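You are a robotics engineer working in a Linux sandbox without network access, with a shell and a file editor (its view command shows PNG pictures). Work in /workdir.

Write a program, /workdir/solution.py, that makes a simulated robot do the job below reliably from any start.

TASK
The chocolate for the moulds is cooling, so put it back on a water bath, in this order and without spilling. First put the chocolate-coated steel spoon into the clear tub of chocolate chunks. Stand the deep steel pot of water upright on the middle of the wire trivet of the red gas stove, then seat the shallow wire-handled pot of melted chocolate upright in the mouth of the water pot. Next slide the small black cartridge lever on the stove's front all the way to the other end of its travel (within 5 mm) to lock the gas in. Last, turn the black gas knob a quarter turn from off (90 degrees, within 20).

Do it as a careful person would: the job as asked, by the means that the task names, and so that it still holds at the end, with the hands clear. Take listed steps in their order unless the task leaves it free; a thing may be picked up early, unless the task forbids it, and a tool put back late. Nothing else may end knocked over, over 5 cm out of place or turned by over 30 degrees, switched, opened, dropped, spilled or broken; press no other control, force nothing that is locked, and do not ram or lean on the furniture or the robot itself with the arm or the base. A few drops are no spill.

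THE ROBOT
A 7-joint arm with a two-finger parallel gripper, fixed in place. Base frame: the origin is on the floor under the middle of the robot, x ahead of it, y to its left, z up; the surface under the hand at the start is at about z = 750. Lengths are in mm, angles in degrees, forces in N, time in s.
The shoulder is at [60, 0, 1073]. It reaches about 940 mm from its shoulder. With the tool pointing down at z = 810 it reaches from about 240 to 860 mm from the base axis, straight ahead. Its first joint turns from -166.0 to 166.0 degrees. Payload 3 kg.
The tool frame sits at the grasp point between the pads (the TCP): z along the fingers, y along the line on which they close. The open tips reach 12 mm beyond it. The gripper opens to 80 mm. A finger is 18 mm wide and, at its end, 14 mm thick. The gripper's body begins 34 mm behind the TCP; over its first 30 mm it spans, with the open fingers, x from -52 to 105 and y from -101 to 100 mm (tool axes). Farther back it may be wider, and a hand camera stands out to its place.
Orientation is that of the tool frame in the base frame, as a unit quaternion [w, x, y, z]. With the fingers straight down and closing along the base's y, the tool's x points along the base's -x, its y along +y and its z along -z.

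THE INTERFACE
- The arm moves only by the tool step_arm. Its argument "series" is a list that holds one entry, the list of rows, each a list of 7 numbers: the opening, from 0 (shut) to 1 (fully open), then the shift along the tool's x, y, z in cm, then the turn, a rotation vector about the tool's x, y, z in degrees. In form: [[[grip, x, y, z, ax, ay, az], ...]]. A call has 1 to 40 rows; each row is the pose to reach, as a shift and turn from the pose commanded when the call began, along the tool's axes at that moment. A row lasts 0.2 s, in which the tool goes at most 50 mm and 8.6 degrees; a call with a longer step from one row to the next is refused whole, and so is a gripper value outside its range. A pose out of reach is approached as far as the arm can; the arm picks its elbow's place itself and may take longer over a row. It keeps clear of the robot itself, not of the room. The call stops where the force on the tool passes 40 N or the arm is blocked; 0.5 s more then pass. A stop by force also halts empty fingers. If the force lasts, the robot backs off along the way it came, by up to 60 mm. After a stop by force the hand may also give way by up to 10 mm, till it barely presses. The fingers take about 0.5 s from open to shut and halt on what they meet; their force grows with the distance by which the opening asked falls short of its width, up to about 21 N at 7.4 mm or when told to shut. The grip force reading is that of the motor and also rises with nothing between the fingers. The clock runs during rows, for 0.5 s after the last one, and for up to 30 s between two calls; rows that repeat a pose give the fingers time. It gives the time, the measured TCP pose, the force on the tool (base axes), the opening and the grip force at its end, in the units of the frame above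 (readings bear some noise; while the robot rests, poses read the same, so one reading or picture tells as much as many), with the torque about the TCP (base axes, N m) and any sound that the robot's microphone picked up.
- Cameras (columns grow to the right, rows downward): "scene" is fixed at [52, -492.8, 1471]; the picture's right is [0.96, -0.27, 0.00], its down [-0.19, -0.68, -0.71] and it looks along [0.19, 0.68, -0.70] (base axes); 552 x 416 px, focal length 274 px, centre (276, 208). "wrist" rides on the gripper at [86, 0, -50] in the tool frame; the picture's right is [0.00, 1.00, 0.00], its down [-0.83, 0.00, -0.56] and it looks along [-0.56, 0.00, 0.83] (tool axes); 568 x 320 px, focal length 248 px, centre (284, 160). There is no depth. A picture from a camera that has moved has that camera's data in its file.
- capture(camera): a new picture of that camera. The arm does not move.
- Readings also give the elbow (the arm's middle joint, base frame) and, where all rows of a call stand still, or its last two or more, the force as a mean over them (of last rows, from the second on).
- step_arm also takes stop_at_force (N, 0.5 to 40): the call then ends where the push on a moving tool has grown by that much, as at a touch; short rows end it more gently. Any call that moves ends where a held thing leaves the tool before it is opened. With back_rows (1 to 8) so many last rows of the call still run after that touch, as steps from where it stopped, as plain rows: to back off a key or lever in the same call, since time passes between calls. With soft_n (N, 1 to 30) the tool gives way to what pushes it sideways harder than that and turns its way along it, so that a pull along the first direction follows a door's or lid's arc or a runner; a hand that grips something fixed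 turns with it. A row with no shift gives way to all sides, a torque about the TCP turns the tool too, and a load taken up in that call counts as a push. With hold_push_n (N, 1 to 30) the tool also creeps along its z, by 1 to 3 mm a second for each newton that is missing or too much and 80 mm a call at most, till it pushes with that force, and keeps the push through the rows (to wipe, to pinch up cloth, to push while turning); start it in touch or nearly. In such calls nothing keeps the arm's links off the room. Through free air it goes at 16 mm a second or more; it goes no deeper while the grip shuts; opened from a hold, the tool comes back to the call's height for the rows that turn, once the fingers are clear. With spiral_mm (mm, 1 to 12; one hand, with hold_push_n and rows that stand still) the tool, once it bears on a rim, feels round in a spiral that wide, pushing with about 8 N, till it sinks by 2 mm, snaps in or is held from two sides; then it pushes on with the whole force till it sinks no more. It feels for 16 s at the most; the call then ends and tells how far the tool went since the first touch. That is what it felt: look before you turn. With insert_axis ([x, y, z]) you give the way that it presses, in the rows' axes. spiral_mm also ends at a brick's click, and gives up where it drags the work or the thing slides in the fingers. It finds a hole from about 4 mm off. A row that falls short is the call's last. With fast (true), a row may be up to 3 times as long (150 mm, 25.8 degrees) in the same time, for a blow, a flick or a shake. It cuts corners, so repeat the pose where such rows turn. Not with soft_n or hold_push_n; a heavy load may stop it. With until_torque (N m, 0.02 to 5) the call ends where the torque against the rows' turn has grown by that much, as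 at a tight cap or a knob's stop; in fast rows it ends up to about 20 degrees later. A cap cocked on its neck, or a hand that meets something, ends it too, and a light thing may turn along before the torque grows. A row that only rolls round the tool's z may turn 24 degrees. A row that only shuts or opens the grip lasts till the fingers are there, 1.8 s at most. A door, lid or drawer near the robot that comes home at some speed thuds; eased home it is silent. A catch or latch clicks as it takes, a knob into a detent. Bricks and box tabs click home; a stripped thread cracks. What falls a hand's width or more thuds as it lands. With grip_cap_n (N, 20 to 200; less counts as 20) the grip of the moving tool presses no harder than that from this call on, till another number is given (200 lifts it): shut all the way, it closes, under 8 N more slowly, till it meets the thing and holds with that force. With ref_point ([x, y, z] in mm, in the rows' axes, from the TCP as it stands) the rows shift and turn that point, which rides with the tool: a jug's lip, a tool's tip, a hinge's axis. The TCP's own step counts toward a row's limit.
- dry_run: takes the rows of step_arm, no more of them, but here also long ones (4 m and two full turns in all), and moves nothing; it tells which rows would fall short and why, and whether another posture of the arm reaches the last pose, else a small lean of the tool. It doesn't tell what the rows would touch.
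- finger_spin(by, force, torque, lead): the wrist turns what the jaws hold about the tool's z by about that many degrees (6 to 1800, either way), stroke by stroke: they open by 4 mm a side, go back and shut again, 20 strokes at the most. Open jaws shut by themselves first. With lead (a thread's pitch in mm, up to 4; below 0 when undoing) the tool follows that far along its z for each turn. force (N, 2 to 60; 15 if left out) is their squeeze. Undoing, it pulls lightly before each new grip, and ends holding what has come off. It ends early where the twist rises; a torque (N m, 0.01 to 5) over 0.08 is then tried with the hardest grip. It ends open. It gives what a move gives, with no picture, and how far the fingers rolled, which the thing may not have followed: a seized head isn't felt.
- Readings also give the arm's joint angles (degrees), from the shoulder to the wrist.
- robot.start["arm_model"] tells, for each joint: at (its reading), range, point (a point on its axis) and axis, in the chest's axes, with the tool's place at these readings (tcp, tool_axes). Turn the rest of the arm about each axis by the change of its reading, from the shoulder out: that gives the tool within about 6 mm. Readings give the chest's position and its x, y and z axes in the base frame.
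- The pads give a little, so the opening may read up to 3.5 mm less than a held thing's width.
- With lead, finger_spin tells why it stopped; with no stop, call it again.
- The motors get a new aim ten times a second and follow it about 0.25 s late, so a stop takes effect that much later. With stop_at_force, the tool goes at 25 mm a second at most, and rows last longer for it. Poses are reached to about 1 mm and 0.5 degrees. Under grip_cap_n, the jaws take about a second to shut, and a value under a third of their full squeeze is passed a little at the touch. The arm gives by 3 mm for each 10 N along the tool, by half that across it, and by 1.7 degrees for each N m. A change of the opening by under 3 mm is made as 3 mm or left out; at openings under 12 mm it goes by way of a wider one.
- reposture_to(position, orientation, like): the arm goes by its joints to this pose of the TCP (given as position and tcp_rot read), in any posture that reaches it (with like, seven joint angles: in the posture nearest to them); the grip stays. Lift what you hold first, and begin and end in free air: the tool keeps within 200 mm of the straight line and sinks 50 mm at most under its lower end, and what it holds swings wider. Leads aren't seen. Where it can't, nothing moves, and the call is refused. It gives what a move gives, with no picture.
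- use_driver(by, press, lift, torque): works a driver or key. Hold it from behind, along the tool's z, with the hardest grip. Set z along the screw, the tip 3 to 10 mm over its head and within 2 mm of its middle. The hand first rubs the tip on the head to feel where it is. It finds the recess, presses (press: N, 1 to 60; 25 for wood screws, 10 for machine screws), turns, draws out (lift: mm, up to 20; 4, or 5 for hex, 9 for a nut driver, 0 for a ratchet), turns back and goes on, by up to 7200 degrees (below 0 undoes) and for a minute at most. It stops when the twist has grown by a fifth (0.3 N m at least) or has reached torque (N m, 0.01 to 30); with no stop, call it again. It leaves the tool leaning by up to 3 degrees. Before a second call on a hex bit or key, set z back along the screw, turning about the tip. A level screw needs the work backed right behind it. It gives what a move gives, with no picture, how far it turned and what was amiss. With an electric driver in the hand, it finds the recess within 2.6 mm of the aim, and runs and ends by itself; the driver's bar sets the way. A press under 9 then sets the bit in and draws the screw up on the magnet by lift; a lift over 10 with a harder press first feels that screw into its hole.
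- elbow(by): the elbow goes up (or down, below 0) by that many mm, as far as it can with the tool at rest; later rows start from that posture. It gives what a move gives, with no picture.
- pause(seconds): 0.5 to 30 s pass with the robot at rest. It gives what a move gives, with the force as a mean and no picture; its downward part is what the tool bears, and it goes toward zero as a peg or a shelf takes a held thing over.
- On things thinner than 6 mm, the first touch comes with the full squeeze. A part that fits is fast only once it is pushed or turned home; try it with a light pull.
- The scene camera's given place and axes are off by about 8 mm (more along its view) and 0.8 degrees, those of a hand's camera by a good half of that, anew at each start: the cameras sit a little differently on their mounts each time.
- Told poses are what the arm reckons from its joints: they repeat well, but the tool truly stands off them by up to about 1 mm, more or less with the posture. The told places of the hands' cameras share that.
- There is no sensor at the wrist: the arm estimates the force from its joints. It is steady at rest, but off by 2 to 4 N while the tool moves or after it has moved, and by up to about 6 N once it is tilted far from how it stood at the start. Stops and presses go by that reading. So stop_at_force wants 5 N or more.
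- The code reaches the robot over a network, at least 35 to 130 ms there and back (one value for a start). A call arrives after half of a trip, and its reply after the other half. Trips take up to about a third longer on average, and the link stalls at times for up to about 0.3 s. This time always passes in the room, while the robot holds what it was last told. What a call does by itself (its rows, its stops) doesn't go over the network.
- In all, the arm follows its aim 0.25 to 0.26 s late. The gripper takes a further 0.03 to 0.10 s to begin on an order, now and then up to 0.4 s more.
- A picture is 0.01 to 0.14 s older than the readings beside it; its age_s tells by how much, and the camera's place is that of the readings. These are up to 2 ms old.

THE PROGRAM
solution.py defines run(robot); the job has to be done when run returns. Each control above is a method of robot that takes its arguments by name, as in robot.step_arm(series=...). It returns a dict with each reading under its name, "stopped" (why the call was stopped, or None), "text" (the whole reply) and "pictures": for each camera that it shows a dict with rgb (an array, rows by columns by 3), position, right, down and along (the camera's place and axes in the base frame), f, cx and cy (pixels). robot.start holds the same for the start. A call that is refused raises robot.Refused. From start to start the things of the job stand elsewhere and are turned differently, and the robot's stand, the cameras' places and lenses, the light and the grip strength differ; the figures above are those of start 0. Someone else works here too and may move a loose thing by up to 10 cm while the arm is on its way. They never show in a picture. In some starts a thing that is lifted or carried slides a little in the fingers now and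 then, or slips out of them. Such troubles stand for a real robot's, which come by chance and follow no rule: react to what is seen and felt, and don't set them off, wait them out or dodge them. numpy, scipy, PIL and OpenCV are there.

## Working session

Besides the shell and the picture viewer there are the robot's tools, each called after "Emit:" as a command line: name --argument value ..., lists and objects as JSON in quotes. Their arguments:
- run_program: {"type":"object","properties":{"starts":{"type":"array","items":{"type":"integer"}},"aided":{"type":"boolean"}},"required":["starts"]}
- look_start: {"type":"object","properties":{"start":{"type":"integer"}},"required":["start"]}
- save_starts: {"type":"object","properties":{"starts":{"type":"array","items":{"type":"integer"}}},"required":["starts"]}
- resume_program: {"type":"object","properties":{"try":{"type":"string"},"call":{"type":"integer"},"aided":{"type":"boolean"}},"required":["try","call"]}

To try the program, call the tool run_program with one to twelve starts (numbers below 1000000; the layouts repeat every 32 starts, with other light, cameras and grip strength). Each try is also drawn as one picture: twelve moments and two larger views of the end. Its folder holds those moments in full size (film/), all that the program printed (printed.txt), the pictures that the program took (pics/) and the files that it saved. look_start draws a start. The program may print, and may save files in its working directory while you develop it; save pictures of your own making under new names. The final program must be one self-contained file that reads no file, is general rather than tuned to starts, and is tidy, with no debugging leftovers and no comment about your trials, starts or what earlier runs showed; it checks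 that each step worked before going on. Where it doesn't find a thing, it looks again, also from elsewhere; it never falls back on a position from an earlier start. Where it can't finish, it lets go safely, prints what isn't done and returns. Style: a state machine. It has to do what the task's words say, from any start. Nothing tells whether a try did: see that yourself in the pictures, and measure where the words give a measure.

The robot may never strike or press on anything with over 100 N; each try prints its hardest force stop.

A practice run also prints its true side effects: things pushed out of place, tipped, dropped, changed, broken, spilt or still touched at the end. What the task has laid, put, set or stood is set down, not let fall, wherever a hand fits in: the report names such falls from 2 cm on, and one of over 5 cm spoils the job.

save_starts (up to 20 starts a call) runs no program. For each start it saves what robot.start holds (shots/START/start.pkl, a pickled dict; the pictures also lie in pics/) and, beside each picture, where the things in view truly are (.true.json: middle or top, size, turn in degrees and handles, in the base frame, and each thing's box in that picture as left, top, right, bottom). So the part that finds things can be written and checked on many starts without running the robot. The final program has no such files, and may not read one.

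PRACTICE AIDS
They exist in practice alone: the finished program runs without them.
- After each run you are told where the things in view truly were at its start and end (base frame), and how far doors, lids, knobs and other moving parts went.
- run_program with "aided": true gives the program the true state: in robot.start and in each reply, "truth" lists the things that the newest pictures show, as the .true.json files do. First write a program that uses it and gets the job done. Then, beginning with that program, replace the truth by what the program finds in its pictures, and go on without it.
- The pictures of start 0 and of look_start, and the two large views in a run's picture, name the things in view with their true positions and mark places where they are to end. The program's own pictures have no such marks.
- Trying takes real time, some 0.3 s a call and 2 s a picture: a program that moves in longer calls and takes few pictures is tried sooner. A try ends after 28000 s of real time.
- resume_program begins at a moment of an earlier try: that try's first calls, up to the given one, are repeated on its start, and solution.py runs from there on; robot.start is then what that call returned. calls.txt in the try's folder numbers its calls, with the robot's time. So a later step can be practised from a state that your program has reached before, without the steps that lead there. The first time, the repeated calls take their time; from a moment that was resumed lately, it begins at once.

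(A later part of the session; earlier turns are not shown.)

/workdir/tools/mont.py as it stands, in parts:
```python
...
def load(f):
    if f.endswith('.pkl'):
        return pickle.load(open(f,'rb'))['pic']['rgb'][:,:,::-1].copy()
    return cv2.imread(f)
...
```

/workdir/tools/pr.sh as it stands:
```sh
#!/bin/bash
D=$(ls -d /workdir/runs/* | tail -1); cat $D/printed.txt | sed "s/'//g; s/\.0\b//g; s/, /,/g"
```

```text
truly, at the start (base frame, mm): dessert spoon middle [628.0, 149.0, 764.0], turned -89.0 degrees; chocolate chunk tub middle [844.0, 396.0, 794.0], turned -84.0 degrees; steel water pot middle [406.0, -97.0, 797.0], turned -115.0 degrees; stove trivet top [806.0, 51.0, 865.0], turned -90.0 degrees; melting pot middle [588.0, 443.0, 784.0], turned -100.0 degrees; water bath top [389.0, -89.0, 790.0], turned -93.0 degrees; cartridge lever middle [669.0, -113.0, 818.0], slid to 0.0 (shut 0.0, open 34.0); gas knob middle [669.0, -57.0, 798.0], turned to 0.0 degrees (shut 0.0, open 170.0); foil wrapper middle [668.0, -277.0, 751.0], its own corners [[619.0, -269.0, 751.0], [647.0, -322.0, 751.0], [717.0, -285.0, 750.0], [689.0, -232.0, 751.0]], 100% lying open; foil wrapper middle [671.0, -283.0, 751.0], its own corners [[621.0, -287.0, 751.0], [661.0, -332.0, 751.0], [721.0, -279.0, 751.0], [681.0, -234.0, 751.0]], 100% lying open; foil wrapper middle [674.0, -285.0, 751.0], its own corners [[624.0, -283.0, 751.0], [658.0, -332.0, 751.0], [724.0, -287.0, 751.0], [690.0, -238.0, 751.0]], 100% lying open
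truly, at the end (base frame, mm): dessert spoon middle [837.0, 397.0, 825.0], turned -94.0 degrees; chocolate chunk tub middle [844.0, 396.0, 794.0], turned -85.0 degrees; steel water pot middle [803.0, 71.0, 912.0], turned 5.0 degrees; melting pot middle [770.0, 73.0, 947.0], turned -120.0 degrees; cartridge lever middle [669.0, -113.0, 784.0], slid to 34.0 (shut 0.0, open 34.0); gas knob middle [669.0, -57.0, 798.0], turned to 90.1 degrees (shut 0.0, open 170.0); chopping board middle [608.0, -25.0, 754.0], turned -93.0 degrees; wire trivet middle [812.0, 60.0, 853.0], turned -90.0 degrees; cartridge cover middle [817.0, -110.0, 832.0], turned to -0.0 degrees (shut 0.0, open 100.0); foil wrapper middle [668.0, -277.0, 751.0], its own corners [[619.0, -269.0, 751.0], [647.0, -322.0, 751.0], [717.0, -285.0, 750.0], [689.0, -232.0, 751.0]], 100% lying open; portable gas stove middle [810.0, 23.0, 806.0], turned -91.0 degrees; foil wrapper middle [671.0, -283.0, 751.0], its own corners [[621.0, -287.0, 751.0], [661.0, -332.0, 751.0], [721.0, -279.0, 751.0], [681.0, -234.0, 751.0]], 100% lying open; foil wrapper middle [674.0, -285.0, 751.0], its own corners [[624.0, -283.0, 751.0], [658.0, -332.0, 751.0], [724.0, -287.0, 751.0], [690.0, -238.0, 751.0]], 100% lying open; gas cartridge middle [824.0, -100.0, 803.0], turned 89.0 degrees; label sheet middle [703.0, -316.0, 750.0], its own corners [[501.0, -172.0, 750.0], [507.0, -469.0, 751.0], [905.0, -460.0, 750.0], [899.0, -163.0, 750.0]], 100% lying open; filled mould middle [589.0, 275.0, 753.0], turned 2.0 degrees
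truly, parts that move: cartridge lever slides from 0 (shut) to 34 (open) mm: 0 at the start, 0 to 34 on the way, 34 at the end; gas knob turns from 0 (shut) to 170 (open) degrees: 0 at the start, 0 to 90.1 on the way, 90.1 at the end; cartridge cover turns from 0 (shut) to 100 (open) degrees: -0 at the start, -0 to -0 on the way, -0 at the end
t 62.3 p [414.2,-37.2,824.6] f [0.1,1,4.5] gap 5.1 gf 25.8 q [-1,3,-5,164,-2,14,21] | [[407,-95,797],-115,0]
wp lift   t 64.6 p [414.1,-37.9,853.4] f [1.3,-0.5,-4.9] gap 4.7 gf 25.7 q [-1,-4,-5,164,0,20,19] | [[409,-93,822],-115,5]
wp up     t 67.4 p [414.3,-36.9,974.1] f [1.1,-0.5,-4.5] gap 4.7 gf 26.6 q [-2,-26,-4,160,-3,45,21] | [[408,-93,943],-115,4]
wp over   t 77.1 p [751.9,47.4,973.4] f [-0.1,-0.3,-5.1] gap 4.7 gf 25.6 q [4,28,0,94,0,53,-90] | [[805,70,946],4,0]
wp set    t 80.8 p [752.1,46.8,939.7] f [0.1,-0.9,-2.3] gap 4.7 gf 25.9 q [4,31,0,96,0,49,-90] TOUCH | [[805,69,912],4,0]
wp end    t 84.6 p [752.3,47,1009.6] f [0.4,-0.6,-0.3] gap 44.5 gf 0.2 q [4,26,0,92,0,57,-90] | [[805,69,912],4,0] | [[806,51,865],-90]
mp down   t 107.1 p [546.5,450.5,804.6] f [-0.1,-1.1,1.2] gap 62.0 gf 0.0 q [44,39,1,107,-70,31,-64] | [[587,443,784],-100,3]
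mp shut   t 108.9 p [546.5,450.4,804.2] f [0.4,-0.9,0.6] gap 35.5 gf 26.2 q [45,39,1,107,-70,32,-64] | [[587,443,784],-100,3]
mp lift   t 111.2 p [546.2,450.2,833.2] f [-1.4,-0.3,-2.6] gap 35.5 gf 25.7 q [46,35,0,109,-72,33,-62] | [[588,443,816],-100,6]
mp mid    t 118.6 p [605.1,182.3,1034.4] f [0.3,-0.9,-2.9] gap 35.5 gf 26.1 q [29,0,-6,131,-56,37,-85] | [[642,161,1017],-120,6]
mp over   t 121.7 p [734.4,91.9,1035] f [-1.3,0.7,-2.8] gap 35.5 gf 26.8 q [19,15,-10,113,-48,29,-101] | [[770,71,1017],-120,6] | [[805,69,912],4,0]
mp set    t 127.7 p [734.9,92.8,965.8] f [0.4,-1,0.4] gap 35.5 gf 25.9 q [22,22,-14,114,-55,23,-93] TOUCH | [[771,72,948],-120,6] | [[803,70,912],5,0]
mp open   t 129.3 p [734.9,92.9,966] f [0.4,-1.3,2.7] gap 61.6 gf 0.2 q [22,22,-14,114,-54,23,-93] | [[771,72,948],-120,6]
mp end    t 131.9 p [734,92.2,1056] f [-0.2,-0.6,-1] gap 61.6 gf 0.0 q [20,13,-11,113,-46,31,-105] | [[770,73,947],-120,1] | [[803,70,912],5,0]
panel     t 148.8 p [608.6,-85.6,856.2] f [-1.5,-0.8,0.1] gap 79.6 gf 0.0 q [-47,31,46,141,39,-24,-53]
lever     t 153.9 p [658,-112.6,803.1] f [-1.7,-1.4,2.6] gap 0.0 gf 18.2 q [-42,43,38,128,38,-24,-58] TOUCH | [[669,-113,784],34] | [[669,-57,798],0]
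knob      t 160.9 p [650.9,-36.1,801.8] f [-1,-3.2,0.1] gap 56.2 gf 1.2 q [-33,43,39,129,42,-30,-55] | [[669,-113,784],34] | [[669,-57,798],74.3]
pinch     t 164.9 p [651.5,-56.3,800.5] f [-0.5,-2.1,-0.2] gap 9.0 gf 25.7 q [-36,43,38,129,40,-28,-55] | [[669,-113,784],34] | [[669,-57,798],90.1]
end       t 171.9 p [501,-56.4,998.5] f [0.8,-0.4,-0.7] gap 80.0 gf 0.1 q [4,-12,-11,144,-4,48,-5] | [[669,-113,784],34] | [[669,-57,798],90.1]

start 4: the program ran to its end; ended at 171 s after 93 calls; force stops 0; side effects: none; picture: runs/012_start4/film.png
truly, at the start (base frame, mm): dessert spoon middle [678.0, 49.0, 764.0], turned -89.0 degrees; chocolate chunk tub middle [894.0, 295.0, 794.0], turned -85.0 degrees; steel water pot middle [307.0, -123.0, 797.0], turned 73.0 degrees; stove trivet top [856.0, -49.0, 865.0], turned -90.0 degrees; melting pot middle [639.0, 342.0, 784.0], turned -100.0 degrees; cartridge lever middle [719.0, -213.0, 818.0], slid to 0.0 (shut 0.0, open 34.0); gas knob middle [719.0, -157.0, 798.0], turned to 0.0 degrees (shut 0.0, open 170.0); filled mould middle [639.0, 175.0, 753.0], turned 2.0 degrees
truly, at the end (base frame, mm): dessert spoon middle [887.0, 296.0, 825.0], turned -94.0 degrees; chocolate chunk tub middle [894.0, 295.0, 794.0], turned -85.0 degrees; steel water pot middle [855.0, -30.0, 912.0], turned -1.0 degrees; melting pot middle [820.0, -29.0, 947.0], turned -119.0 degrees; cartridge lever middle [719.0, -213.0, 784.0], slid to 34.0 (shut 0.0, open 34.0); gas knob middle [719.0, -157.0, 798.0], turned to 90.3 degrees (shut 0.0, open 170.0); chopping board middle [658.0, -125.0, 754.0], turned -93.0 degrees; wire trivet middle [862.0, -41.0, 853.0], turned -90.0 degrees; cartridge cover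 middle [866.0, -210.0, 832.0], turned to -0.0 degrees (shut 0.0, open 100.0); foil wrapper middle [718.0, -377.0, 751.0], its own corners [[669.0, -369.0, 751.0], [697.0, -422.0, 751.0], [767.0, -385.0, 750.0], [739.0, -332.0, 751.0]], 100% lying open; portable gas stove middle [860.0, -78.0, 806.0], turned -91.0 degrees; foil wrapper middle [721.0, -383.0, 751.0], its own corners [[671.0, -387.0, 751.0], [710.0, -432.0, 751.0], [771.0, -380.0, 751.0], [731.0, -334.0, 751.0]], 100% lying open; foil wrapper middle [724.0, -385.0, 751.0], its own corners [[674.0, -383.0, 751.0], [708.0, -432.0, 751.0], [774.0, -388.0, 751.0], [740.0, -338.0, 751.0]], 100% lying open; gas cartridge middle [874.0, -200.0, 803.0], turned 89.0 degrees; label sheet middle [753.0, -416.0, 750.0], its own corners [[551.0, -272.0, 750.0], [557.0, -569.0, 751.0], [955.0, -560.0, 750.0], [949.0, -264.0, 750.0]], 100% lying open; filled mould middle [639.0, 175.0, 753.0], turned 2.0 degrees
truly, parts that move: cartridge lever slides from 0 (shut) to 34 (open) mm: 0 at the start, 0 to 34 on the way, 34 at the end; gas knob turns from 0 (shut) to 170 (open) degrees: 0 at the start, 0 to 90.4 on the way, 90.3 at the end; cartridge cover turns from 0 (shut) to 100 (open) degrees: -0 at the start, -0 to -0 on the way, -0 at the end
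-183.8,852] f [-1.2,-0.4,-5.4] gap 4.3 gf 40.6 q [9,-16,-56,171,-37,22,6] | [[304,-129,821],74,4]
wp up     t 70.2 p [307.6,-182.8,974] f [-2.6,-1.8,-4.2] gap 4.3 gf 39.6 q [0,-46,-42,167,-35,56,6] | [[304,-128,943],74,4]
wp over   t 77.7 p [801.2,-46.6,973.7] f [-0.7,-0.1,-4] gap 4.3 gf 40.2 q [19,43,-32,77,24,63,78] | [[856,-32,943],-1,1]
wp set    t 81.1 p [802.3,-45.7,943] f [-1.3,-0.3,-1.6] gap 4.3 gf 40.3 q [19,44,-31,79,25,59,77] TOUCH | [[857,-31,912],-1,0]
wp end    t 85.0 p [803.2,-45.8,1013.4] f [-1.8,-1.8,0.5] gap 44.4 gf 0.1 q [19,41,-32,75,22,66,79] | [[858,-31,912],-1,0] | [[856,-49,865],-90]
mp down   t 107.4 p [597.2,348.9,804] f [-1,0.3,-0.8] gap 61.9 gf 0.2 q [44,37,-12,113,-74,18,-65] | [[637,343,784],-100,3]
mp shut   t 109.2 p [596.6,349.1,803] f [-0.8,-0.5,-0.6] gap 35.5 gf 39.5 q [45,37,-12,113,-74,18,-64] | [[637,341,784],-99,4]
mp lift   t 111.7 p [597.8,349.4,834.3] f [-1.4,1,-2.2] gap 35.5 gf 39.9 q [46,33,-14,115,-77,21,-62] | [[639,342,818],-99,7]
mp mid    t 119.1 p [657,81.6,1033.4] f [-2.8,1.3,-3.3] gap 35.5 gf 40.3 q [28,3,-18,129,-56,27,-95] | [[693,61,1017],-119,7]
mp over   t 122.2 p [785.9,-7.7,1033.6] f [-1.9,1.2,-2.5] gap 35.5 gf 39.8 q [17,22,-19,106,-35,22,-119] | [[821,-29,1017],-119,6] | [[858,-31,912],-1,0]
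mp set    t 128.3 p [785.9,-7.9,965.3] f [-2.9,1.9,-0.6] gap 35.5 gf 40.2 q [18,29,-21,107,-39,16,-112] TOUCH | [[821,-29,949],-119,6] | [[855,-30,912],-1,0]
mp open   t 129.9 p [785.9,-8,965.5] f [-1.9,-0.7,1.4] gap 61.6 gf 0.1 q [18,29,-21,107,-39,16,-112] | [[821,-29,948],-119,6]
mp end    t 132.6 p [785.4,-7.7,1055.2] f [-0.3,0.6,-2.6] gap 61.6 gf 0.0 q [15,20,-16,106,-34,25,-121] | [[820,-29,947],-119,1] | [[855,-30,912],-1,0]
panel     t 149.2 p [658.5,-185.3,856.8] f [-1.4,0.4,-1.7] gap 79.6 gf 0.0 q [-32,31,24,117,88,-4,-104]
lever     t 153.6 p [708.7,-213.7,803.2] f [-2.6,-0.2,10.4] gap 0.0 gf 24.6 q [-32,45,22,104,77,-5,-97] | [[719,-213,784],34] | [[719,-157,798],0]
SHORT [ 704. -213.  848.] [ 704.  -213.1  843. ] [-25.6, 36.7, 13.8, 110.0, 69.8, 1.3, -85.5]
knob      t 160.4 p [701,-137.3,801.6] f [-2.1,-1.2,0.6] gap 56.2 gf 0.7 q [-17,42,13,102,112,-4,-122] | [[719,-213,784],34] | [[719,-157,798],66.3]
pinch     t 164.4 p [701.1,-155.7,799.7] f [-4.5,2.5,-0.3] gap 8.8 gf 40.1 q [-22,43,17,102,105,-5,-118] | [[719,-213,784],34] | [[719,-157,798],90.4]
end       t 171.3 p [551.1,-158.2,998.9] f [-0.5,-1.7,-1.6] gap 80.0 gf 0.0 q [7,0,-25,130,0,50,-18] | [[719,-213,784],34] | [[719,-157,798],90.3]

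start 5: the program ran to its end; ended at 180 s after 94 calls; force stops 0; side effects: none; picture: runs/012_start5/film.png
truly, at the start (base frame, mm): dessert spoon middle [628.0, 99.0, 764.0], turned -89.0 degrees; chocolate chunk tub middle [844.0, 346.0, 794.0], turned -84.0 degrees; steel water pot middle [333.0, -244.0, 797.0], turned 149.0 degrees; stove trivet top [806.0, 1.0, 865.0], turned -90.0 degrees; melting pot middle [588.0, 393.0, 784.0], turned -100.0 degrees; water bath top [343.0, -228.0, 790.0], turned 171.0 degrees; cartridge lever middle [669.0, -163.0, 818.0], slid to 0.0 (shut 0.0, open 34.0); gas knob middle [669.0, -107.0, 798.0], turned to 0.0 degrees (shut 0.0, open 170.0); filled mould middle [589.0, 225.0, 753.0], turned 2.0 degrees
truly, at the end (base frame, mm): dessert spoon middle [835.0, 347.0, 825.0], turned -91.0 degrees; chocolate chunk tub middle [844.0, 346.0, 794.0], turned -85.0 degrees; steel water pot middle [805.0, 22.0, 912.0], turned 1.0 degrees; melting pot middle [771.0, 24.0, 947.0], turned -120.0 degrees; cartridge lever middle [669.0, -163.0, 784.0], slid to 34.0 (shut 0.0, open 34.0); gas knob middle [669.0, -107.0, 798.0], turned to 90.2 degrees (shut 0.0, open 170.0); chopping board middle [608.0, -75.0, 754.0], turned -93.0 degrees; wire trivet middle [812.0, 10.0, 853.0], turned -90.0 degrees; cartridge cover middle [816.0, -160.0, 832.0], turned to -0.0 degrees (shut 0.0, open 100.0); foil wrapper middle [668.0, -327.0, 751.0], its own corners [[619.0, -319.0, 751.0], [647.0, -372.0, 751.0], [717.0, -335.0, 750.0], [689.0, -282.0, 751.0]], 100% lying open; portable gas stove middle [810.0, -27.0, 806.0], turned -91.0 degrees; foil wrapper middle [671.0, -333.0, 751.0], its own corners [[621.0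, -337.0, 751.0], [661.0, -382.0, 751.0], [721.0, -329.0, 751.0], [681.0, -284.0, 751.0]], 100% lying open; foil wrapper middle [674.0, -335.0, 751.0], its own corners [[624.0, -333.0, 751.0], [658.0, -382.0, 751.0], [724.0, -337.0, 751.0], [690.0, -288.0, 751.0]], 100% lying open; gas cartridge middle [824.0, -150.0, 803.0], turned -91.0 degrees; label sheet middle [703.0, -366.0, 750.0], its own corners [[501.0, -222.0, 750.0], [507.0, -519.0, 751.0], [905.0, -510.0, 750.0], [899.0, -213.0, 750.0]], 100% lying open; filled mould middle [589.0, 225.0, 753.0], turned 2.0 degrees
truly, parts that move: cartridge lever slides from 0 (shut) to 34 (open) mm: 0 at the start, 0 to 34 on the way, 34 at the end; gas knob turns from 0 (shut) to 170 (open) degrees: 0 at the start, 0 to 90.2 on the way, 90.2 at the end; cartridge cover turns from 0 (shut) to 100 (open) degrees: -0 at the start, -0 to -0 on the way, -0 at the end
 [[335,-245,797],149,0]
wp lift   t 67.8 p [391.7,-257.4,853.3] f [-0.2,-2.9,-4] gap 4.5 gf 35.0 q [-7,5,-29,153,7,23,78] | [[337,-246,822],149,4]
wp up     t 70.6 p [391.3,-259.2,974.1] f [0.1,-0.4,-3.1] gap 4.5 gf 35.3 q [-10,-15,-28,150,-10,44,91] | [[336,-248,943],149,4]
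wp over   t 86.7 p [751.8,0,973.4] f [-0.1,-0.8,-4.5] gap 4.5 gf 34.7 q [6,28,-8,94,4,54,-93] | [[806,19,946],0,1]
wp set    t 90.3 p [751.9,1,939.8] f [0,-1,-1.2] gap 4.5 gf 35.2 q [6,31,-7,96,5,49,-93] TOUCH | [[806,20,913],0,0]
wp end    t 94.0 p [752.6,0.8,1010] f [-1,-2.3,0.7] gap 44.5 gf 0.2 q [6,26,-7,93,4,57,-92] | [[807,21,912],0,0] | [[806,1,865],-90]
mp down   t 116.3 p [546.7,399.5,804.8] f [2.3,-0.7,1.3] gap 62.0 gf 0.0 q [47,35,-7,114,-74,25,-60] | [[587,393,784],-100,3]
mp shut   t 118.0 p [546.5,399.8,804.1] f [3.2,-1,1.4] gap 35.5 gf 35.4 q [47,35,-7,114,-74,25,-60] | [[587,393,784],-100,3]
mp lift   t 120.3 p [546.9,400,834] f [1.2,0.1,-2.2] gap 35.5 gf 34.8 q [48,31,-7,116,-75,28,-59] | [[589,393,816],-100,6]
mp mid    t 127.6 p [605.2,134,1034.3] f [1.2,0.5,-2.6] gap 35.5 gf 35.0 q [31,-3,-14,134,-58,33,-87] | [[642,114,1016],-119,6]
mp over   t 130.7 p [735.1,44.7,1035.5] f [0.9,-0.8,-2.6] gap 35.5 gf 35.0 q [26,15,-22,116,-45,24,-107] | [[772,24,1018],-120,6] | [[807,21,912],0,0]
mp set    t 136.7 p [735.5,43.9,965.8] f [1.8,-1.4,-0.9] gap 35.5 gf 35.0 q [26,22,-24,116,-51,17,-98] TOUCH | [[772,23,948],-120,6] | [[805,22,912],1,0]
mp open   t 138.3 p [735.4,44,966] f [2.2,-1.2,1.9] gap 62.5 gf 0.0 q [26,22,-24,116,-51,17,-98] | [[772,23,948],-120,6]
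mp end    t 140.9 p [735.4,44.4,1055.8] f [1.2,0.4,-0.1] gap 62.5 gf 0.0 q [24,13,-20,115,-43,26,-109] | [[771,24,947],-120,1] | [[805,22,912],1,0]
panel     t 157.4 p [608.8,-134.9,856.5] f [0.6,-1,2.4] gap 80.0 gf 0.1 q [-22,24,14,122,123,0,-132]
lever     t 162.5 p [658.2,-163.4,803.1] f [0.8,-1.2,10.8] gap 0.0 gf 27.6 q [-17,37,8,110,121,2,-132] | [[669,-163,784],34] | [[669,-107,798],0]
SHORT [ 654. -163.  848.] [ 653.2 -161.8  842.3] [-28.6, 32.4, 21.6, 114.2, 106.2, -4.2, -119.7]
knob      t 169.2 p [650.6,-85.7,801.4] f [0.8,-2.4,0.9] gap 56.2 gf 1.1 q [-2,35,-1,112,138,2,-140] | [[669,-163,784],34] | [[669,-107,798],78.3]
pinch     t 173.2 p [651.1,-106.7,800] f [-0.1,-3.4,1.3] gap 8.9 gf 35.4 q [-7,35,2,111,136,2,-140] | [[669,-163,784],34] | [[669,-107,798],90.2]
end       t 180.3 p [501.1,-107.5,999.1] f [-0.2,-0.8,1] gap 79.9 gf 0.0 q [7,-11,-20,142,-5,49,-10] | [[669,-163,784],34] | [[669,-107,798],90.2]

start 6: the program ran to its end; ended at 173 s after 93 calls; force stops 0; side effects: none; picture: runs/012_start6/film.png
truly, at the start (base frame, mm): dessert spoon middle [628.0, 99.0, 764.0], turned -89.0 degrees; chocolate chunk tub middle [844.0, 346.0, 794.0], turned -84.0 degrees; steel water pot middle [378.0, 108.0, 797.0], turned 81.0 degrees; stove trivet top [806.0, 1.0, 865.0], turned -90.0 degrees; melting pot middle [588.0, 393.0, 784.0], turned -100.0 degrees; cartridge lever middle [669.0, -163.0, 818.0], slid to 0.0 (shut 0.0, open 34.0); gas knob middle [669.0, -107.0, 798.0], turned to 0.0 degrees (shut 0.0, open 170.0); filled mould middle [589.0, 225.0, 753.0], turned 2.0 degrees; chopping board middle [608.0, -75.0, 754.0], turned -93.0 degrees; wire trivet middle [812.0, 9.0, 853.0], turned -90.0 degrees; portable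 gas stove middle [810.0, -27.0, 806.0], turned -91.0 degrees
truly, at the end (base frame, mm): dessert spoon middle [835.0, 346.0, 825.0], turned -93.0 degrees; chocolate chunk tub middle [844.0, 346.0, 794.0], turned -85.0 degrees; steel water pot middle [806.0, -16.0, 912.0], turned 179.0 degrees; stove trivet top [806.0, 1.0, 865.0], turned -90.0 degrees; melting pot middle [771.0, 23.0, 947.0], turned -120.0 degrees; cartridge lever middle [669.0, -163.0, 784.0], slid to 34.0 (shut 0.0, open 34.0); gas knob middle [669.0, -107.0, 798.0], turned to 90.3 degrees (shut 0.0, open 170.0); chopping board middle [608.0, -75.0, 754.0], turned -93.0 degrees; wire trivet middle [812.0, 10.0, 853.0], turned -90.0 degrees; cartridge cover middle [816.0, -160.0, 832.0], turned to -0.0 degrees (shut 0.0, open 100.0); foil wrapper middle [668.0, -327.0, 751.0], its own corners [[619.0, -319.0, 751.0], [647.0, -372.0, 751.0], [717.0, -335.0, 750.0], [689.0, -282.0, 751.0]], 100% lying open; portable gas stove middle [810.0, -27.0, 806.0], turned -91.0 degrees; foil wrapper middle [671.0, -333.0, 751.0], its own corners [[621.0, -337.0, 751.0], [661.0, -382.0, 751.0], [721.0, -329.0, 751.0], [681.0, -284.0, 751.0]], 100% lying open; foil wrapper middle [674.0, -335.0, 751.0], its own corners [[624.0, -333.0, 751.0], [658.0, -382.0, 751.0], [724.0, -337.0, 751.0], [690.0, -288.0, 751.0]], 100% lying open; gas cartridge middle [824.0, -150.0, 803.0], turned -91.0 degrees; label sheet middle [703.0, -366.0, 750.0], its own corners [[501.0, -222.0, 750.0], [507.0, -519.0, 751.0], [905.0, -510.0, 750.0], [899.0, -213.0, 750.0]], 100% lying open
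truly, parts that move: cartridge lever slides from 0 (shut) to 34 (open) mm: 0 at the start, 0 to 34 on the way, 34 at the end; gas knob turns from 0 (shut) to 170 (open) degrees: 0 at the start, 0 to 90.4 on the way, 90.3 at the end; cartridge cover turns from 0 (shut) to 100 (open) degrees: -0 at the start, -0 to -0 on the way, -0 at the end
  t 66.2 p [404.7,162.2,853.1] f [-0.5,2.1,-5.5] gap 4.6 gf 28.1 q [23,-1,2,160,1,21,34] | [[378,113,822],81,4]
wp up     t 69.2 p [404.6,162.2,974.1] f [0.6,-2,-6.1] gap 4.6 gf 27.9 q [23,-21,2,156,1,44,34] | [[378,113,938],81,4]
wp over   t 76.9 p [752.5,1.5,973] f [1.9,0.2,-3.3] gap 4.6 gf 27.9 q [8,29,-9,94,5,54,-93] | [[807,-17,941],-180,0]
wp set    t 80.3 p [752.8,1.6,944.1] f [0.7,-0.4,-1.6] gap 4.6 gf 27.9 q [7,31,-8,96,6,50,-93] TOUCH | [[808,-17,912],180,0]
wp end    t 84.4 p [752.4,1.4,1014.1] f [-0.2,-0.3,-1.4] gap 44.5 gf 0.0 q [7,26,-8,92,5,58,-92] | [[808,-17,912],180,0] | [[806,1,865],-90]
mp down   t 107.2 p [547,399.8,804.1] f [-1.7,0.3,1.7] gap 62.0 gf 0.1 q [50,35,-9,114,-73,24,-60] | [[587,393,784],-100,3]
mp shut   t 109.0 p [546.9,399.8,804.3] f [-2,-0.9,3.8] gap 35.6 gf 28.1 q [50,35,-9,114,-72,24,-60] | [[587,393,784],-100,3]
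mp lift   t 111.4 p [546.7,400.6,833.5] f [-0.3,-0.8,-2.9] gap 35.6 gf 28.6 q [51,32,-10,116,-74,27,-60] | [[588,394,815],-100,5]
mp mid    t 118.9 p [606.1,133.1,1035] f [-1.1,-1.5,-3.2] gap 35.6 gf 28.3 q [34,-3,-16,134,-58,34,-87] | [[642,112,1017],-120,5]
mp over   t 122.1 p [735.8,41.7,1034.7] f [-0.5,-1.5,-4.7] gap 35.6 gf 28.0 q [26,15,-23,116,-44,24,-108] | [[772,21,1016],-120,6] | [[808,-17,912],180,0]
mp set    t 128.5 p [736.6,42.4,966.5] f [-0.7,-2.1,-2.7] gap 35.6 gf 27.9 q [26,22,-24,116,-49,17,-100] TOUCH | [[773,22,948],-119,5] | [[806,-16,912],179,0]
mp open   t 130.1 p [736.5,42.4,966.6] f [-0.5,-2.4,-0.7] gap 61.6 gf 0.0 q [26,22,-24,116,-49,17,-100] | [[773,22,948],-119,5]
mp end    t 132.7 p [736.4,42.9,1056] f [-0.8,-0.1,-0.2] gap 61.6 gf 0.1 q [24,13,-20,115,-42,26,-111] | [[771,23,947],-120,1] | [[806,-16,912],179,0]
panel     t 149.5 p [607.9,-135.2,854.9] f [-0.3,0.1,-1] gap 79.6 gf 0.0 q [-18,24,10,123,124,1,-132]
lever     t 154.4 p [658.4,-164.1,802.6] f [-2.6,-0.8,8.3] gap 0.0 gf 19.1 q [-18,37,8,110,119,2,-130] | [[669,-163,784],34] | [[669,-107,798],0]
SHORT [ 654. -163.  848.] [ 653.6 -162.9  843. ] [-26.5, 31.8, 18.9, 114.1, 108.6, -2.8, -121.4]
knob      t 161.4 p [651.6,-86,801.9] f [-1.5,-2.5,2.2] gap 56.2 gf 1.3 q [-2,35,-1,112,137,2,-138] | [[669,-163,784],34] | [[669,-107,798],74]
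pinch     t 165.7 p [650.8,-106.4,799.7] f [-1.3,-1.1,1.6] gap 8.9 gf 28.2 q [-5,35,0,112,133,3,-136] | [[669,-163,784],34] | [[669,-107,798],90.4]
end       t 172.8 p [500.4,-107.5,997.8] f [0,0.4,-0.3] gap 79.9 gf 0.1 q [0,-11,-14,142,-3,48,-11] | [[669,-163,784],34] | [[669,-107,798],90.3]

start 7: the program ran to its end; ended at 175 s after 94 calls; force stops 0; side effects: none; picture: runs/012_start7/film.png
truly, at the start (base frame, mm): dessert spoon middle [678.0, 49.0, 764.0], turned -89.0 degrees; chocolate chunk tub middle [894.0, 296.0, 794.0], turned -84.0 degrees; steel water pot middle [323.0, -195.0, 797.0], turned 176.0 degrees; stove trivet top [856.0, -49.0, 865.0], turned -90.0 degrees; melting pot middle [638.0, 343.0, 784.0], turned -100.0 degrees; water bath top [324.0, -176.0, 790.0], turned -162.0 degrees; cartridge lever middle [719.0, -213.0, 818.0], slid to 0.0 (shut 0.0, open 34.0); gas knob middle [719.0, -157.0, 798.0], turned to 0.0 degrees (shut 0.0, open 170.0); chopping board middle [658.0, -125.0, 754.0], turned -93.0 degrees; wire trivet middle [862.0, -41.0, 853.0], turned -90.0 degrees; filled mould middle [639.0, 175.0, 753.0], turned 2.0 degrees
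truly, at the end (base frame, mm): dessert spoon middle [886.0, 297.0, 825.0], turned -94.0 degrees; chocolate chunk tub middle [894.0, 296.0, 794.0], turned -85.0 degrees; steel water pot middle [855.0, -29.0, 912.0], turned -4.0 degrees; stove trivet top [856.0, -49.0, 865.0], turned -90.0 degrees; melting pot middle [819.0, -27.0, 947.0], turned -120.0 degrees; water bath top [854.0, -47.0, 905.0], turned 18.0 degrees; cartridge lever middle [719.0, -213.0, 784.0], slid to 34.0 (shut 0.0, open 34.0); gas knob middle [719.0, -157.0, 798.0], turned to 90.1 degrees (shut 0.0, open 170.0); chopping board middle [658.0, -125.0, 754.0], turned -93.0 degrees; wire trivet middle [862.0, -40.0, 853.0], turned -90.0 degrees; cartridge cover middle [866.0, -210.0, 832.0], turned to -0.0 degrees (shut 0.0, open 100.0); foil wrapper middle [718.0, -377.0, 751.0], its own corners [[669.0, -369.0, 751.0], [697.0, -422.0, 751.0], [767.0, -385.0, 750.0], [739.0, -332.0, 751.0]], 100% lying open; portable gas stove middle [860.0, -77.0, 806.0], turned -91.0 degrees; foil wrapper middle [721.0, -383.0, 751.0], its own corners [[671.0, -387.0, 751.0], [711.0, -432.0, 751.0], [771.0, -379.0, 751.0], [731.0, -334.0, 751.0]], 100% lying open; foil wrapper middle [724.0, -385.0, 751.0], its own corners [[674.0, -383.0, 751.0], [708.0, -432.0, 751.0], [774.0, -387.0, 751.0], [740.0, -338.0, 751.0]], 100% lying open; gas cartridge middle [874.0, -200.0, 803.0], turned 89.0 degrees
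truly, parts that move: cartridge lever slides from 0 (shut) to 34 (open) mm: 0 at the start, 0 to 34 on the way, 34 at the end; gas knob turns from 0 (shut) to 170 (open) degrees: 0 at the start, 0 to 90.1 on the way, 90.1 at the end; cartridge cover turns from 0 (shut) to 100 (open) degrees: -0 at the start, -0 to -0 on the way, -0 at the end
.6 p [381.8,-181.2,853.2] f [-0.3,-0.9,-3.9] gap 4.4 gf 42.6 q [-25,-2,-5,162,0,20,65] | [[328,-195,822],176,4]
wp up     t 69.4 p [382.7,-181.1,974.4] f [0,-0.7,-4.4] gap 4.4 gf 42.8 q [-25,-23,-4,158,-2,45,67] | [[328,-195,943],176,4]
wp over   t 83.4 p [802.1,-45.9,974.9] f [-1.1,0.1,-4.2] gap 4.4 gf 42.9 q [-12,39,11,78,-8,60,-86] | [[858,-30,947],-3,0]
wp set    t 86.7 p [801.3,-46.2,940.5] f [-2.4,0.6,-1.4] gap 4.4 gf 43.6 q [-12,41,11,80,-8,56,-86] TOUCH | [[857,-30,912],-3,0]
wp end    t 90.5 p [802.1,-46.7,1010.3] f [-0.4,-0.9,0.4] gap 44.4 gf 0.0 q [-12,37,11,76,-8,64,-86] | [[857,-30,912],-3,0] | [[856,-49,865],-90]
mp down   t 112.6 p [596.9,350.2,803.9] f [-0.9,-0.4,0.7] gap 62.0 gf 0.1 q [27,36,7,112,-86,28,-61] | [[637,343,784],-100,3]
mp shut   t 114.4 p [596.8,349.4,804.2] f [-0.2,-0.9,0.7] gap 35.4 gf 42.9 q [27,36,8,112,-85,28,-61] | [[637,343,784],-100,3]
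mp lift   t 116.6 p [596.8,350.5,832.9] f [-0.2,1.7,-3.2] gap 35.4 gf 43.1 q [28,32,7,114,-86,29,-60] | [[637,344,815],-100,6]
mp mid    t 123.8 p [654.2,83.2,1034.4] f [-0.1,1.2,-1.4] gap 35.4 gf 43.4 q [8,3,1,129,-57,28,-94] | [[691,63,1016],-120,6]
mp over   t 126.9 p [784.8,-7.1,1034.7] f [0.5,2,-3.6] gap 35.4 gf 42.8 q [0,21,0,105,-46,26,-113] | [[821,-27,1016],-120,6] | [[857,-30,912],-3,0]
mp set    t 133.1 p [784.2,-7.3,966.1] f [0.1,-0.4,1.1] gap 35.4 gf 43.0 q [3,27,-4,106,-54,20,-103] TOUCH | [[820,-28,948],-120,6] | [[855,-29,912],-4,0]
mp open   t 134.6 p [784.2,-7.3,966.3] f [0.4,-0.5,1.2] gap 62.4 gf 0.2 q [3,27,-4,106,-54,20,-103] | [[820,-28,948],-120,6]
mp end    t 137.2 p [783.6,-7,1056.1] f [-0.4,1.7,-0.3] gap 62.4 gf 0.1 q [0,20,1,105,-44,28,-114] | [[819,-27,947],-120,1] | [[855,-29,912],-4,0]
panel     t 153.7 p [658.9,-183.6,855.8] f [0,1.1,0.8] gap 80.0 gf 0.0 q [-48,34,35,128,34,-11,-57]
lever     t 158.1 p [707.6,-214.3,803.2] f [-3.1,0.1,10.6] gap 0.0 gf 33.9 q [-41,46,28,113,30,-10,-57] | [[719,-213,784],34] | [[719,-157,798],0]
SHORT [ 704. -213.  848.] [ 704.7 -212.   843.2] [-38.9, 38.5, 25.3, 116.2, 31.7, -5.5, -54.7]
knob      t 164.8 p [701.2,-136,800.9] f [-0.3,-0.5,1.8] gap 56.6 gf 0.8 q [-34,44,28,119,33,-16,-52] | [[719,-213,784],34] | [[719,-157,798],80.2]
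pinch     t 168.8 p [700.9,-157.2,800.2] f [-2.1,-2.1,2.6] gap 8.9 gf 43.2 q [-36,44,28,118,31,-15,-53] | [[719,-213,784],34] | [[719,-157,798],90.1]
end       t 175.1 p [551.6,-157.5,998.4] f [-1.1,-1.4,2] gap 79.9 gf 0.1 q [-10,0,-8,130,0,50,-17] | [[719,-213,784],34] | [[719,-157,798],90.1]

start 8: the program ran to its end; ended at 176 s after 94 calls; force stops 0; side effects: none; picture: runs/012_start8/film.png
truly, at the start (base frame, mm): dessert spoon middle [628.0, 49.0, 764.0], turned -89.0 degrees; chocolate chunk tub middle [844.0, 296.0, 794.0], turned -84.0 degrees; steel water pot middle [344.0, -257.0, 797.0], turned -57.0 degrees; stove trivet top [806.0, -49.0, 865.0], turned -90.0 degrees; melting pot middle [588.0, 343.0, 784.0], turned -100.0 degrees; water bath top [328.0, -267.0, 790.0], turned -35.0 degrees; cartridge lever middle [669.0, -213.0, 818.0], slid to 0.0 (shut 0.0, open 34.0); gas knob middle [669.0, -157.0, 798.0], turned to 0.0 degrees (shut 0.0, open 170.0); filled mould middle [589.0, 175.0, 753.0], turned 2.0 degrees
truly, at the end (base frame, mm): dessert spoon middle [835.0, 296.0, 825.0], turned -91.0 degrees; chocolate chunk tub middle [844.0, 296.0, 794.0], turned -85.0 degrees; steel water pot middle [803.0, -68.0, 912.0], turned 175.0 degrees; melting pot middle [769.0, -31.0, 947.0], turned -120.0 degrees; cartridge lever middle [669.0, -213.0, 784.0], slid to 34.0 (shut 0.0, open 34.0); gas knob middle [669.0, -157.0, 798.0], turned to 89.9 degrees (shut 0.0, open 170.0); chopping board middle [608.0, -125.0, 754.0], turned -93.0 degrees; wire trivet middle [812.0, -40.0, 853.0], turned -90.0 degrees; cartridge cover middle [816.0, -210.0, 832.0], turned to -0.0 degrees (shut 0.0, open 100.0); foil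 wrapper middle [668.0, -377.0, 751.0], its own corners [[619.0, -369.0, 751.0], [647.0, -422.0, 751.0], [717.0, -385.0, 750.0], [689.0, -332.0, 751.0]], 100% lying open; portable gas stove middle [810.0, -77.0, 806.0], turned -91.0 degrees; foil wrapper middle [671.0, -383.0, 751.0], its own corners [[621.0, -387.0, 751.0], [661.0, -432.0, 751.0], [721.0, -379.0, 751.0], [681.0, -334.0, 751.0]], 100% lying open; foil wrapper middle [674.0, -385.0, 751.0], its own corners [[624.0, -383.0, 751.0], [658.0, -432.0, 751.0], [724.0, -387.0, 751.0], [690.0, -338.0, 751.0]], 100% lying open; gas cartridge middle [824.0, -200.0, 803.0], turned 89.0 degrees; label sheet middle [703.0, -416.0, 750.0], its own corners [[501.0, -272.0, 750.0], [507.0, -569.0, 751.0], [905.0, -560.0, 750.0], [899.0, -263.0, 750.0]], 100% lying open; filled mould middle [589.0, 175.0, 753.0], turned 2.0 degrees
truly, parts that move: cartridge lever slides from 0 (shut) to 34 (open) mm: 0 at the start, 0 to 34 on the way, 34 at the end; gas knob turns from 0 (shut) to 170 (open) degrees: 0 at the start, 0 to 89.9 on the way, 89.9 at the end; cartridge cover turns from 0 (shut) to 100 (open) degrees: -0 at the start, -0 to -0 on the way, -0 at the end
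 f [-2.4,0.3,-6.8] gap 4.6 gf 24.2 q [64,-16,-116,149,-32,28,-57] | [[346,-261,824],-58,4]
wp up     t 72.0 p [360.7,-315.4,973.5] f [-1.8,0.3,-5.9] gap 4.6 gf 24.1 q [17,-23,-63,145,-27,49,-59] | [[347,-261,943],-58,4]
wp over   t 82.1 p [752.9,-46.6,973.5] f [-3,-0.4,-4.4] gap 4.6 gf 23.8 q [33,38,-46,92,31,59,73] | [[806,-70,947],175,0]
wp set    t 85.9 p [752.6,-45.7,938.6] f [-1.8,0,-2.6] gap 4.6 gf 24.1 q [32,40,-43,94,32,55,72] TOUCH | [[805,-69,912],175,0]
wp end    t 89.9 p [752.3,-45.5,1008] f [-2.5,0.4,-2.2] gap 44.6 gf 0.0 q [33,35,-46,91,28,62,74] | [[805,-69,912],175,0] | [[806,-49,865],-90]
mp down   t 112.6 p [546.6,350.1,804] f [-3.9,1,1.2] gap 62.1 gf 0.1 q [61,35,-26,121,-73,14,-58] | [[587,343,784],-100,3]
mp shut   t 114.4 p [546.5,350,804.2] f [-2.9,1.3,0.9] gap 35.6 gf 24.1 q [61,34,-26,121,-73,14,-58] | [[587,342,784],-100,3]
mp lift   t 116.8 p [546.5,350,833.6] f [-3.1,-0.6,-3.1] gap 35.6 gf 24.0 q [63,30,-27,123,-75,17,-58] | [[588,342,816],-100,5]
mp mid    t 124.1 p [605.8,80.5,1035.8] f [-3.5,-0.2,-4.5] gap 35.6 gf 24.1 q [46,-6,-35,137,-63,31,-89] | [[642,60,1018],-119,6]
mp over   t 127.3 p [735.1,-10,1035] f [-4.1,0.7,-3.2] gap 35.6 gf 23.9 q [35,16,-38,118,-34,17,-118] | [[771,-31,1017],-120,6] | [[805,-69,912],175,0]
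mp set    t 133.7 p [734.6,-9.9,966] f [-1.9,-0.6,-0.9] gap 35.6 gf 24.0 q [36,25,-39,120,-34,9,-114] TOUCH | [[770,-31,948],-120,6] | [[803,-68,912],175,0]
mp open   t 135.3 p [734.5,-9.9,966.2] f [-2.2,-0.4,-0.6] gap 61.8 gf 0.1 q [36,25,-39,120,-34,9,-114] | [[770,-31,948],-120,5]
mp end    t 137.9 p [734.1,-9.7,1056.2] f [-4.3,0.7,-3.2] gap 61.8 gf 0.1 q [35,14,-37,118,-33,20,-120] | [[769,-31,947],-120,1] | [[803,-68,912],175,0]
panel     t 154.2 p [609.1,-185,856.1] f [-4.1,0,-1.1] gap 79.7 gf 0.2 q [-2,24,-11,125,108,10,-114]
lever     t 158.8 p [657.3,-212.8,802.7] f [-6.6,2.4,10.7] gap 0.0 gf 18.7 q [-4,37,-11,112,106,13,-113] | [[669,-213,784],34] | [[669,-157,798],0]
SHORT [ 654. -213.  848.] [ 654.4 -213.1  843.3] [-4.5, 31.2, -11.1, 116.1, 97.5, 12.6, -105.2]
knob      t 165.8 p [650.7,-136.5,801.6] f [-3.1,-3.1,2.3] gap 56.4 gf 1.3 q [4,35,-12,115,120,10,-121] | [[669,-213,784],34] | [[669,-157,798],68.6]
pinch     t 169.6 p [650.6,-155.9,800.4] f [-2.8,0.1,2.9] gap 8.9 gf 24.1 q [2,36,-12,114,117,10,-119] | [[669,-213,784],34] | [[669,-157,798],89.9]
end       t 176.2 p [501.4,-157.1,998.6] f [-1,0.7,-2] gap 79.9 gf 0.1 q [15,-10,-34,139,-7,49,-14] | [[669,-213,784],34] | [[669,-157,798],89.9]
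```

```bash
cd /workdir; grep -H -E "MOVED|STOP|SHORT" runs/01[2-9]*/printed.txt | sed "s/\.0\b//g; s/, /,/g; s/printed.txt//"
```

```text
runs/012_start1/:SHORT [833. 227. 910.] [833.1 227.  906.3] [6.8,48.9,15,77.4,-43.2,37.3,-28.5]
runs/012_start1/:SHORT [ 654. -263.  848.] [ 653.2 -262.6  842.4] [-54.6,37.8,35,121.8,34,-6.5,-65]
runs/012_start2/:SHORT [833. 328. 911.] [832.6 327.7 906.2] [36.7,57.6,-18.4,63.3,-5.8,40.2,-40.7]
runs/012_start2/:SHORT [ 654. -163.  848.] [ 653.8 -162.3  843.2] [-3.2,29.8,-6.1,117.3,104.2,7.1,-108.8]
runs/012_start3/:SHORT [834. 378. 912.] [833.7 378.3 907.2] [29.5,63.1,-1.3,50.6,-25.3,46.6,-30.8]
runs/012_start4/:SHORT [884. 278. 912.] [882.7 277.1 907.6] [33,64.4,-23,54.3,2,38.1,-47.3]
runs/012_start4/:SHORT [ 704. -213.  848.] [ 704.  -213.1  843. ] [-25.6,36.7,13.8,110,69.8,1.3,-85.5]
runs/012_start5/:SHORT [834. 328. 912.] [833.8 327.5 906.7] [35.3,57.4,-16.2,63.2,-9,40,-39.9]
runs/012_start5/:SHORT [ 654. -163.  848.] [ 653.2 -161.8  842.3] [-28.6,32.4,21.6,114.2,106.2,-4.2,-119.7]
runs/012_start6/:SHORT [833. 328. 911.] [832.9 327.4 906.5] [30.2,56.3,-8.1,63.3,-17.6,40.6,-36.8]
runs/012_start6/:SHORT [ 654. -163.  848.] [ 653.6 -162.9  843. ] [-26.5,31.8,18.9,114.1,108.6,-2.8,-121.4]
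runs/012_start7/:SHORT [884. 279. 913.] [883.2 278.3 907.7] [21.3,62.4,-1.4,53.4,-24.1,39.6,-38.2]
runs/012_start7/:SHORT [ 704. -213.  848.] [ 704.7 -212.   843.2] [-38.9,38.5,25.3,116.2,31.7,-5.5,-54.7]
runs/012_start8/:SHORT [834. 278. 911.] [833.2 277.7 906.5] [35.9,53.1,-20.4,72.8,-3.4,34.4,-46.2]
runs/012_start8/:SHORT [ 654. -213.  848.] [ 654.4 -213.1  843.3] [-4.5,31.2,-11.1,116.1,97.5,12.6,-105.2]
```

```bash
cd /workdir && for s in 012_start{1..8}; do echo $s; grep -E "^(sp shut|sp up|tub over|tub down|tub open)" runs/$s/printed.txt | sed -E 's/ t [0-9.]+//; s/ q \[[^]]*\]//; s/ f \[[^]]*\]//; s/ gf [0-9.]+//; s/(\|[^|]*)\|.*/\1/; s/  +/ /g' | tr '\n' ';'; echo; done; python3 - <<'E'
import pickle
print(sorted({(tuple(pickle.load(open(f'shots/{i}/start.pkl','rb'))['chest position'])) for i in range(32)}))
print([tuple(round(x) for x in pickle.load(open(f'shots/{i}/start.pkl','rb'))['position']) for i in range(32)])
E
```

```text
012_start1
sp shut p [626.4,-21.2,775] gap 1.9 | [[622,-2,769],-81,63];sp up p [626.9,-20.9,930.3] gap 1.9 | [[623,-1,925],-81,63];tub over p [833.4,227.7,873.2] gap 1.9 | [[835,247,868],-98,63];tub down p [833,226.4,846.3] gap 1.9 TOUCH | [[835,246,841],-98,63];tub open p [833.3,227,850.3] gap 21.5 | [[835,246,825],-92,17] ;
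012_start2
sp shut p [626.7,78.9,774.5] gap 1.6 | [[622,98,769],-81,63];sp up p [626.6,79.5,930] gap 1.6 | [[622,99,924],-81,63];tub over p [833.2,326.4,873.2] gap 1.6 | [[835,346,867],-97,62];tub down p [833.1,328,846.6] gap 1.6 TOUCH | [[835,348,841],-98,63];tub open p [833.4,328.3,850.9] gap 21.1 | [[835,347,825],-92,17] ;
012_start3
sp shut p [627.7,129.4,774.1] gap 2.0 | [[623,149,768],-81,62];sp up p [626.6,128.4,930.4] gap 2.0 | [[623,148,924],-81,62];tub over p [833.5,377.3,873.3] gap 2.0 | [[835,397,868],-97,61];tub down p [833.8,378,847.2] gap 2.0 TOUCH | [[835,398,842],-97,61];tub open p [834.2,378.4,851.7] gap 21.1 | [[837,397,824],-94,12] ;
012_start4
sp shut p [677.6,29.4,775.3] gap 1.6 | [[674,48,768],-80,61];sp up p [676.6,28.9,929.7] gap 1.6 | [[673,48,923],-81,61];tub over p [882.6,277,872.1] gap 1.6 | [[885,296,866],-97,58];tub down p [883.3,277.6,847.9] gap 1.6 TOUCH | [[886,297,841],-98,58];tub open p [883.8,277.6,852.3] gap 21.1 | [[887,296,824],-94,13] ;
012_start5
sp shut p [626.8,78.4,774.9] gap 1.6 | [[622,98,769],-80,63];sp up p [626.9,78.7,929.5] gap 1.6 | [[622,98,924],-80,63];tub over p [833.7,328.5,873.6] gap 1.6 | [[834,349,868],-96,63];tub down p [833.9,327.8,847.3] gap 1.6 TOUCH | [[835,348,842],-97,62];tub open p [834.5,328.3,851.5] gap 21.2 | [[835,347,825],-91,18] ;
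012_start6
sp shut p [627,79.1,774.3] gap 1.8 | [[623,98,768],-82,62];sp up p [627.4,78.6,930.1] gap 1.8 | [[623,98,924],-82,62];tub over p [834.7,328.7,873.6] gap 1.8 | [[836,348,867],-97,63];tub down p [832.9,327.7,846.9] gap 1.8 TOUCH | [[834,347,841],-97,62];tub open p [833.4,328.1,850.9] gap 21.2 | [[835,346,824],-93,16] ;
012_start7
sp shut p [677.1,28.9,774.8] gap 1.6 | [[672,48,769],-81,63];sp up p [676.4,29,929.7] gap 1.6 | [[672,48,923],-81,63];tub over p [883.5,277.7,872.5] gap 1.6 | [[884,298,867],-97,59];tub down p [883.5,278.8,848.4] gap 1.6 TOUCH | [[884,298,842],-97,59];tub open p [884,278.9,852.9] gap 21.1 | [[886,297,825],-94,16] ;
012_start8
sp shut p [626.6,28.5,774.3] gap 1.9 | [[622,48,769],-81,64];sp up p [626.2,28.7,930.6] gap 1.9 | [[621,48,925],-81,63];tub over p [833.9,279,873.4] gap 1.9 | [[836,298,867],-97,63];tub down p [833.6,277.1,847.1] gap 1.9 TOUCH | [[835,297,841],-97,63];tub open p [834.2,277.6,850.9] gap 20.8 | [[834,296,825],-91,19] ;
[(-0.1, -0.3, 1073.0), (-0.1, -0.2, 1072.9), (-0.1, -0.1, 1072.9), (-0.1, -0.1, 1073.0), (-0.1, -0.1, 1073.2), (-0.1, -0.0, 1072.9), (-0.1, -0.0, 1073.0), (-0.1, 0.1, 1072.7), (-0.1, 0.1, 1073.0), (-0.1, 0.2, 1073.2), (0.0, -0.2, 1072.9), (-0.0, -0.1, 1072.9), (-0.0, -0.1, 1073.0), (-0.0, 0.0, 1072.8), (0.0, -0.0, 1073.0), (0.0, -0.0, 1073.2), (0.0, 0.1, 1073.0), (0.1, -0.1, 1072.9), (0.1, -0.1, 1073.0), (0.1, -0.0, 1073.0), (0.1, 0.0, 1073.1), (0.2, -0.0, 1073.0), (0.2, 0.1, 1073.0), (0.2, 0.2, 1072.9)]
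[(358, 141, 1089), (349, -214, 1113), (454, -256, 1130), (399, -259, 1098), (427, 248, 1109), (399, 132, 1146), (494, 70, 1122), (554, -37, 1142), (391, 127, 1115), (357, 198, 1155), (486, 212, 1120), (355, 206, 1159), (426, 216, 1122), (308, -374, 1116), (406, -123, 1068), (349, -306, 1106), (495, -91, 1097), (522, 72, 1093), (400, -47, 1150), (490, 23, 1118), (409, -92, 1082), (392, 55, 1113), (244, -406, 1092), (378, 233, 1090), (421, -79, 1096), (427, -156, 1164), (397, -293, 1139), (462, -151, 1069), (410, -36, 1142), (492, -187, 1135), (382, -299, 1119), (321, -229, 1138)]
```

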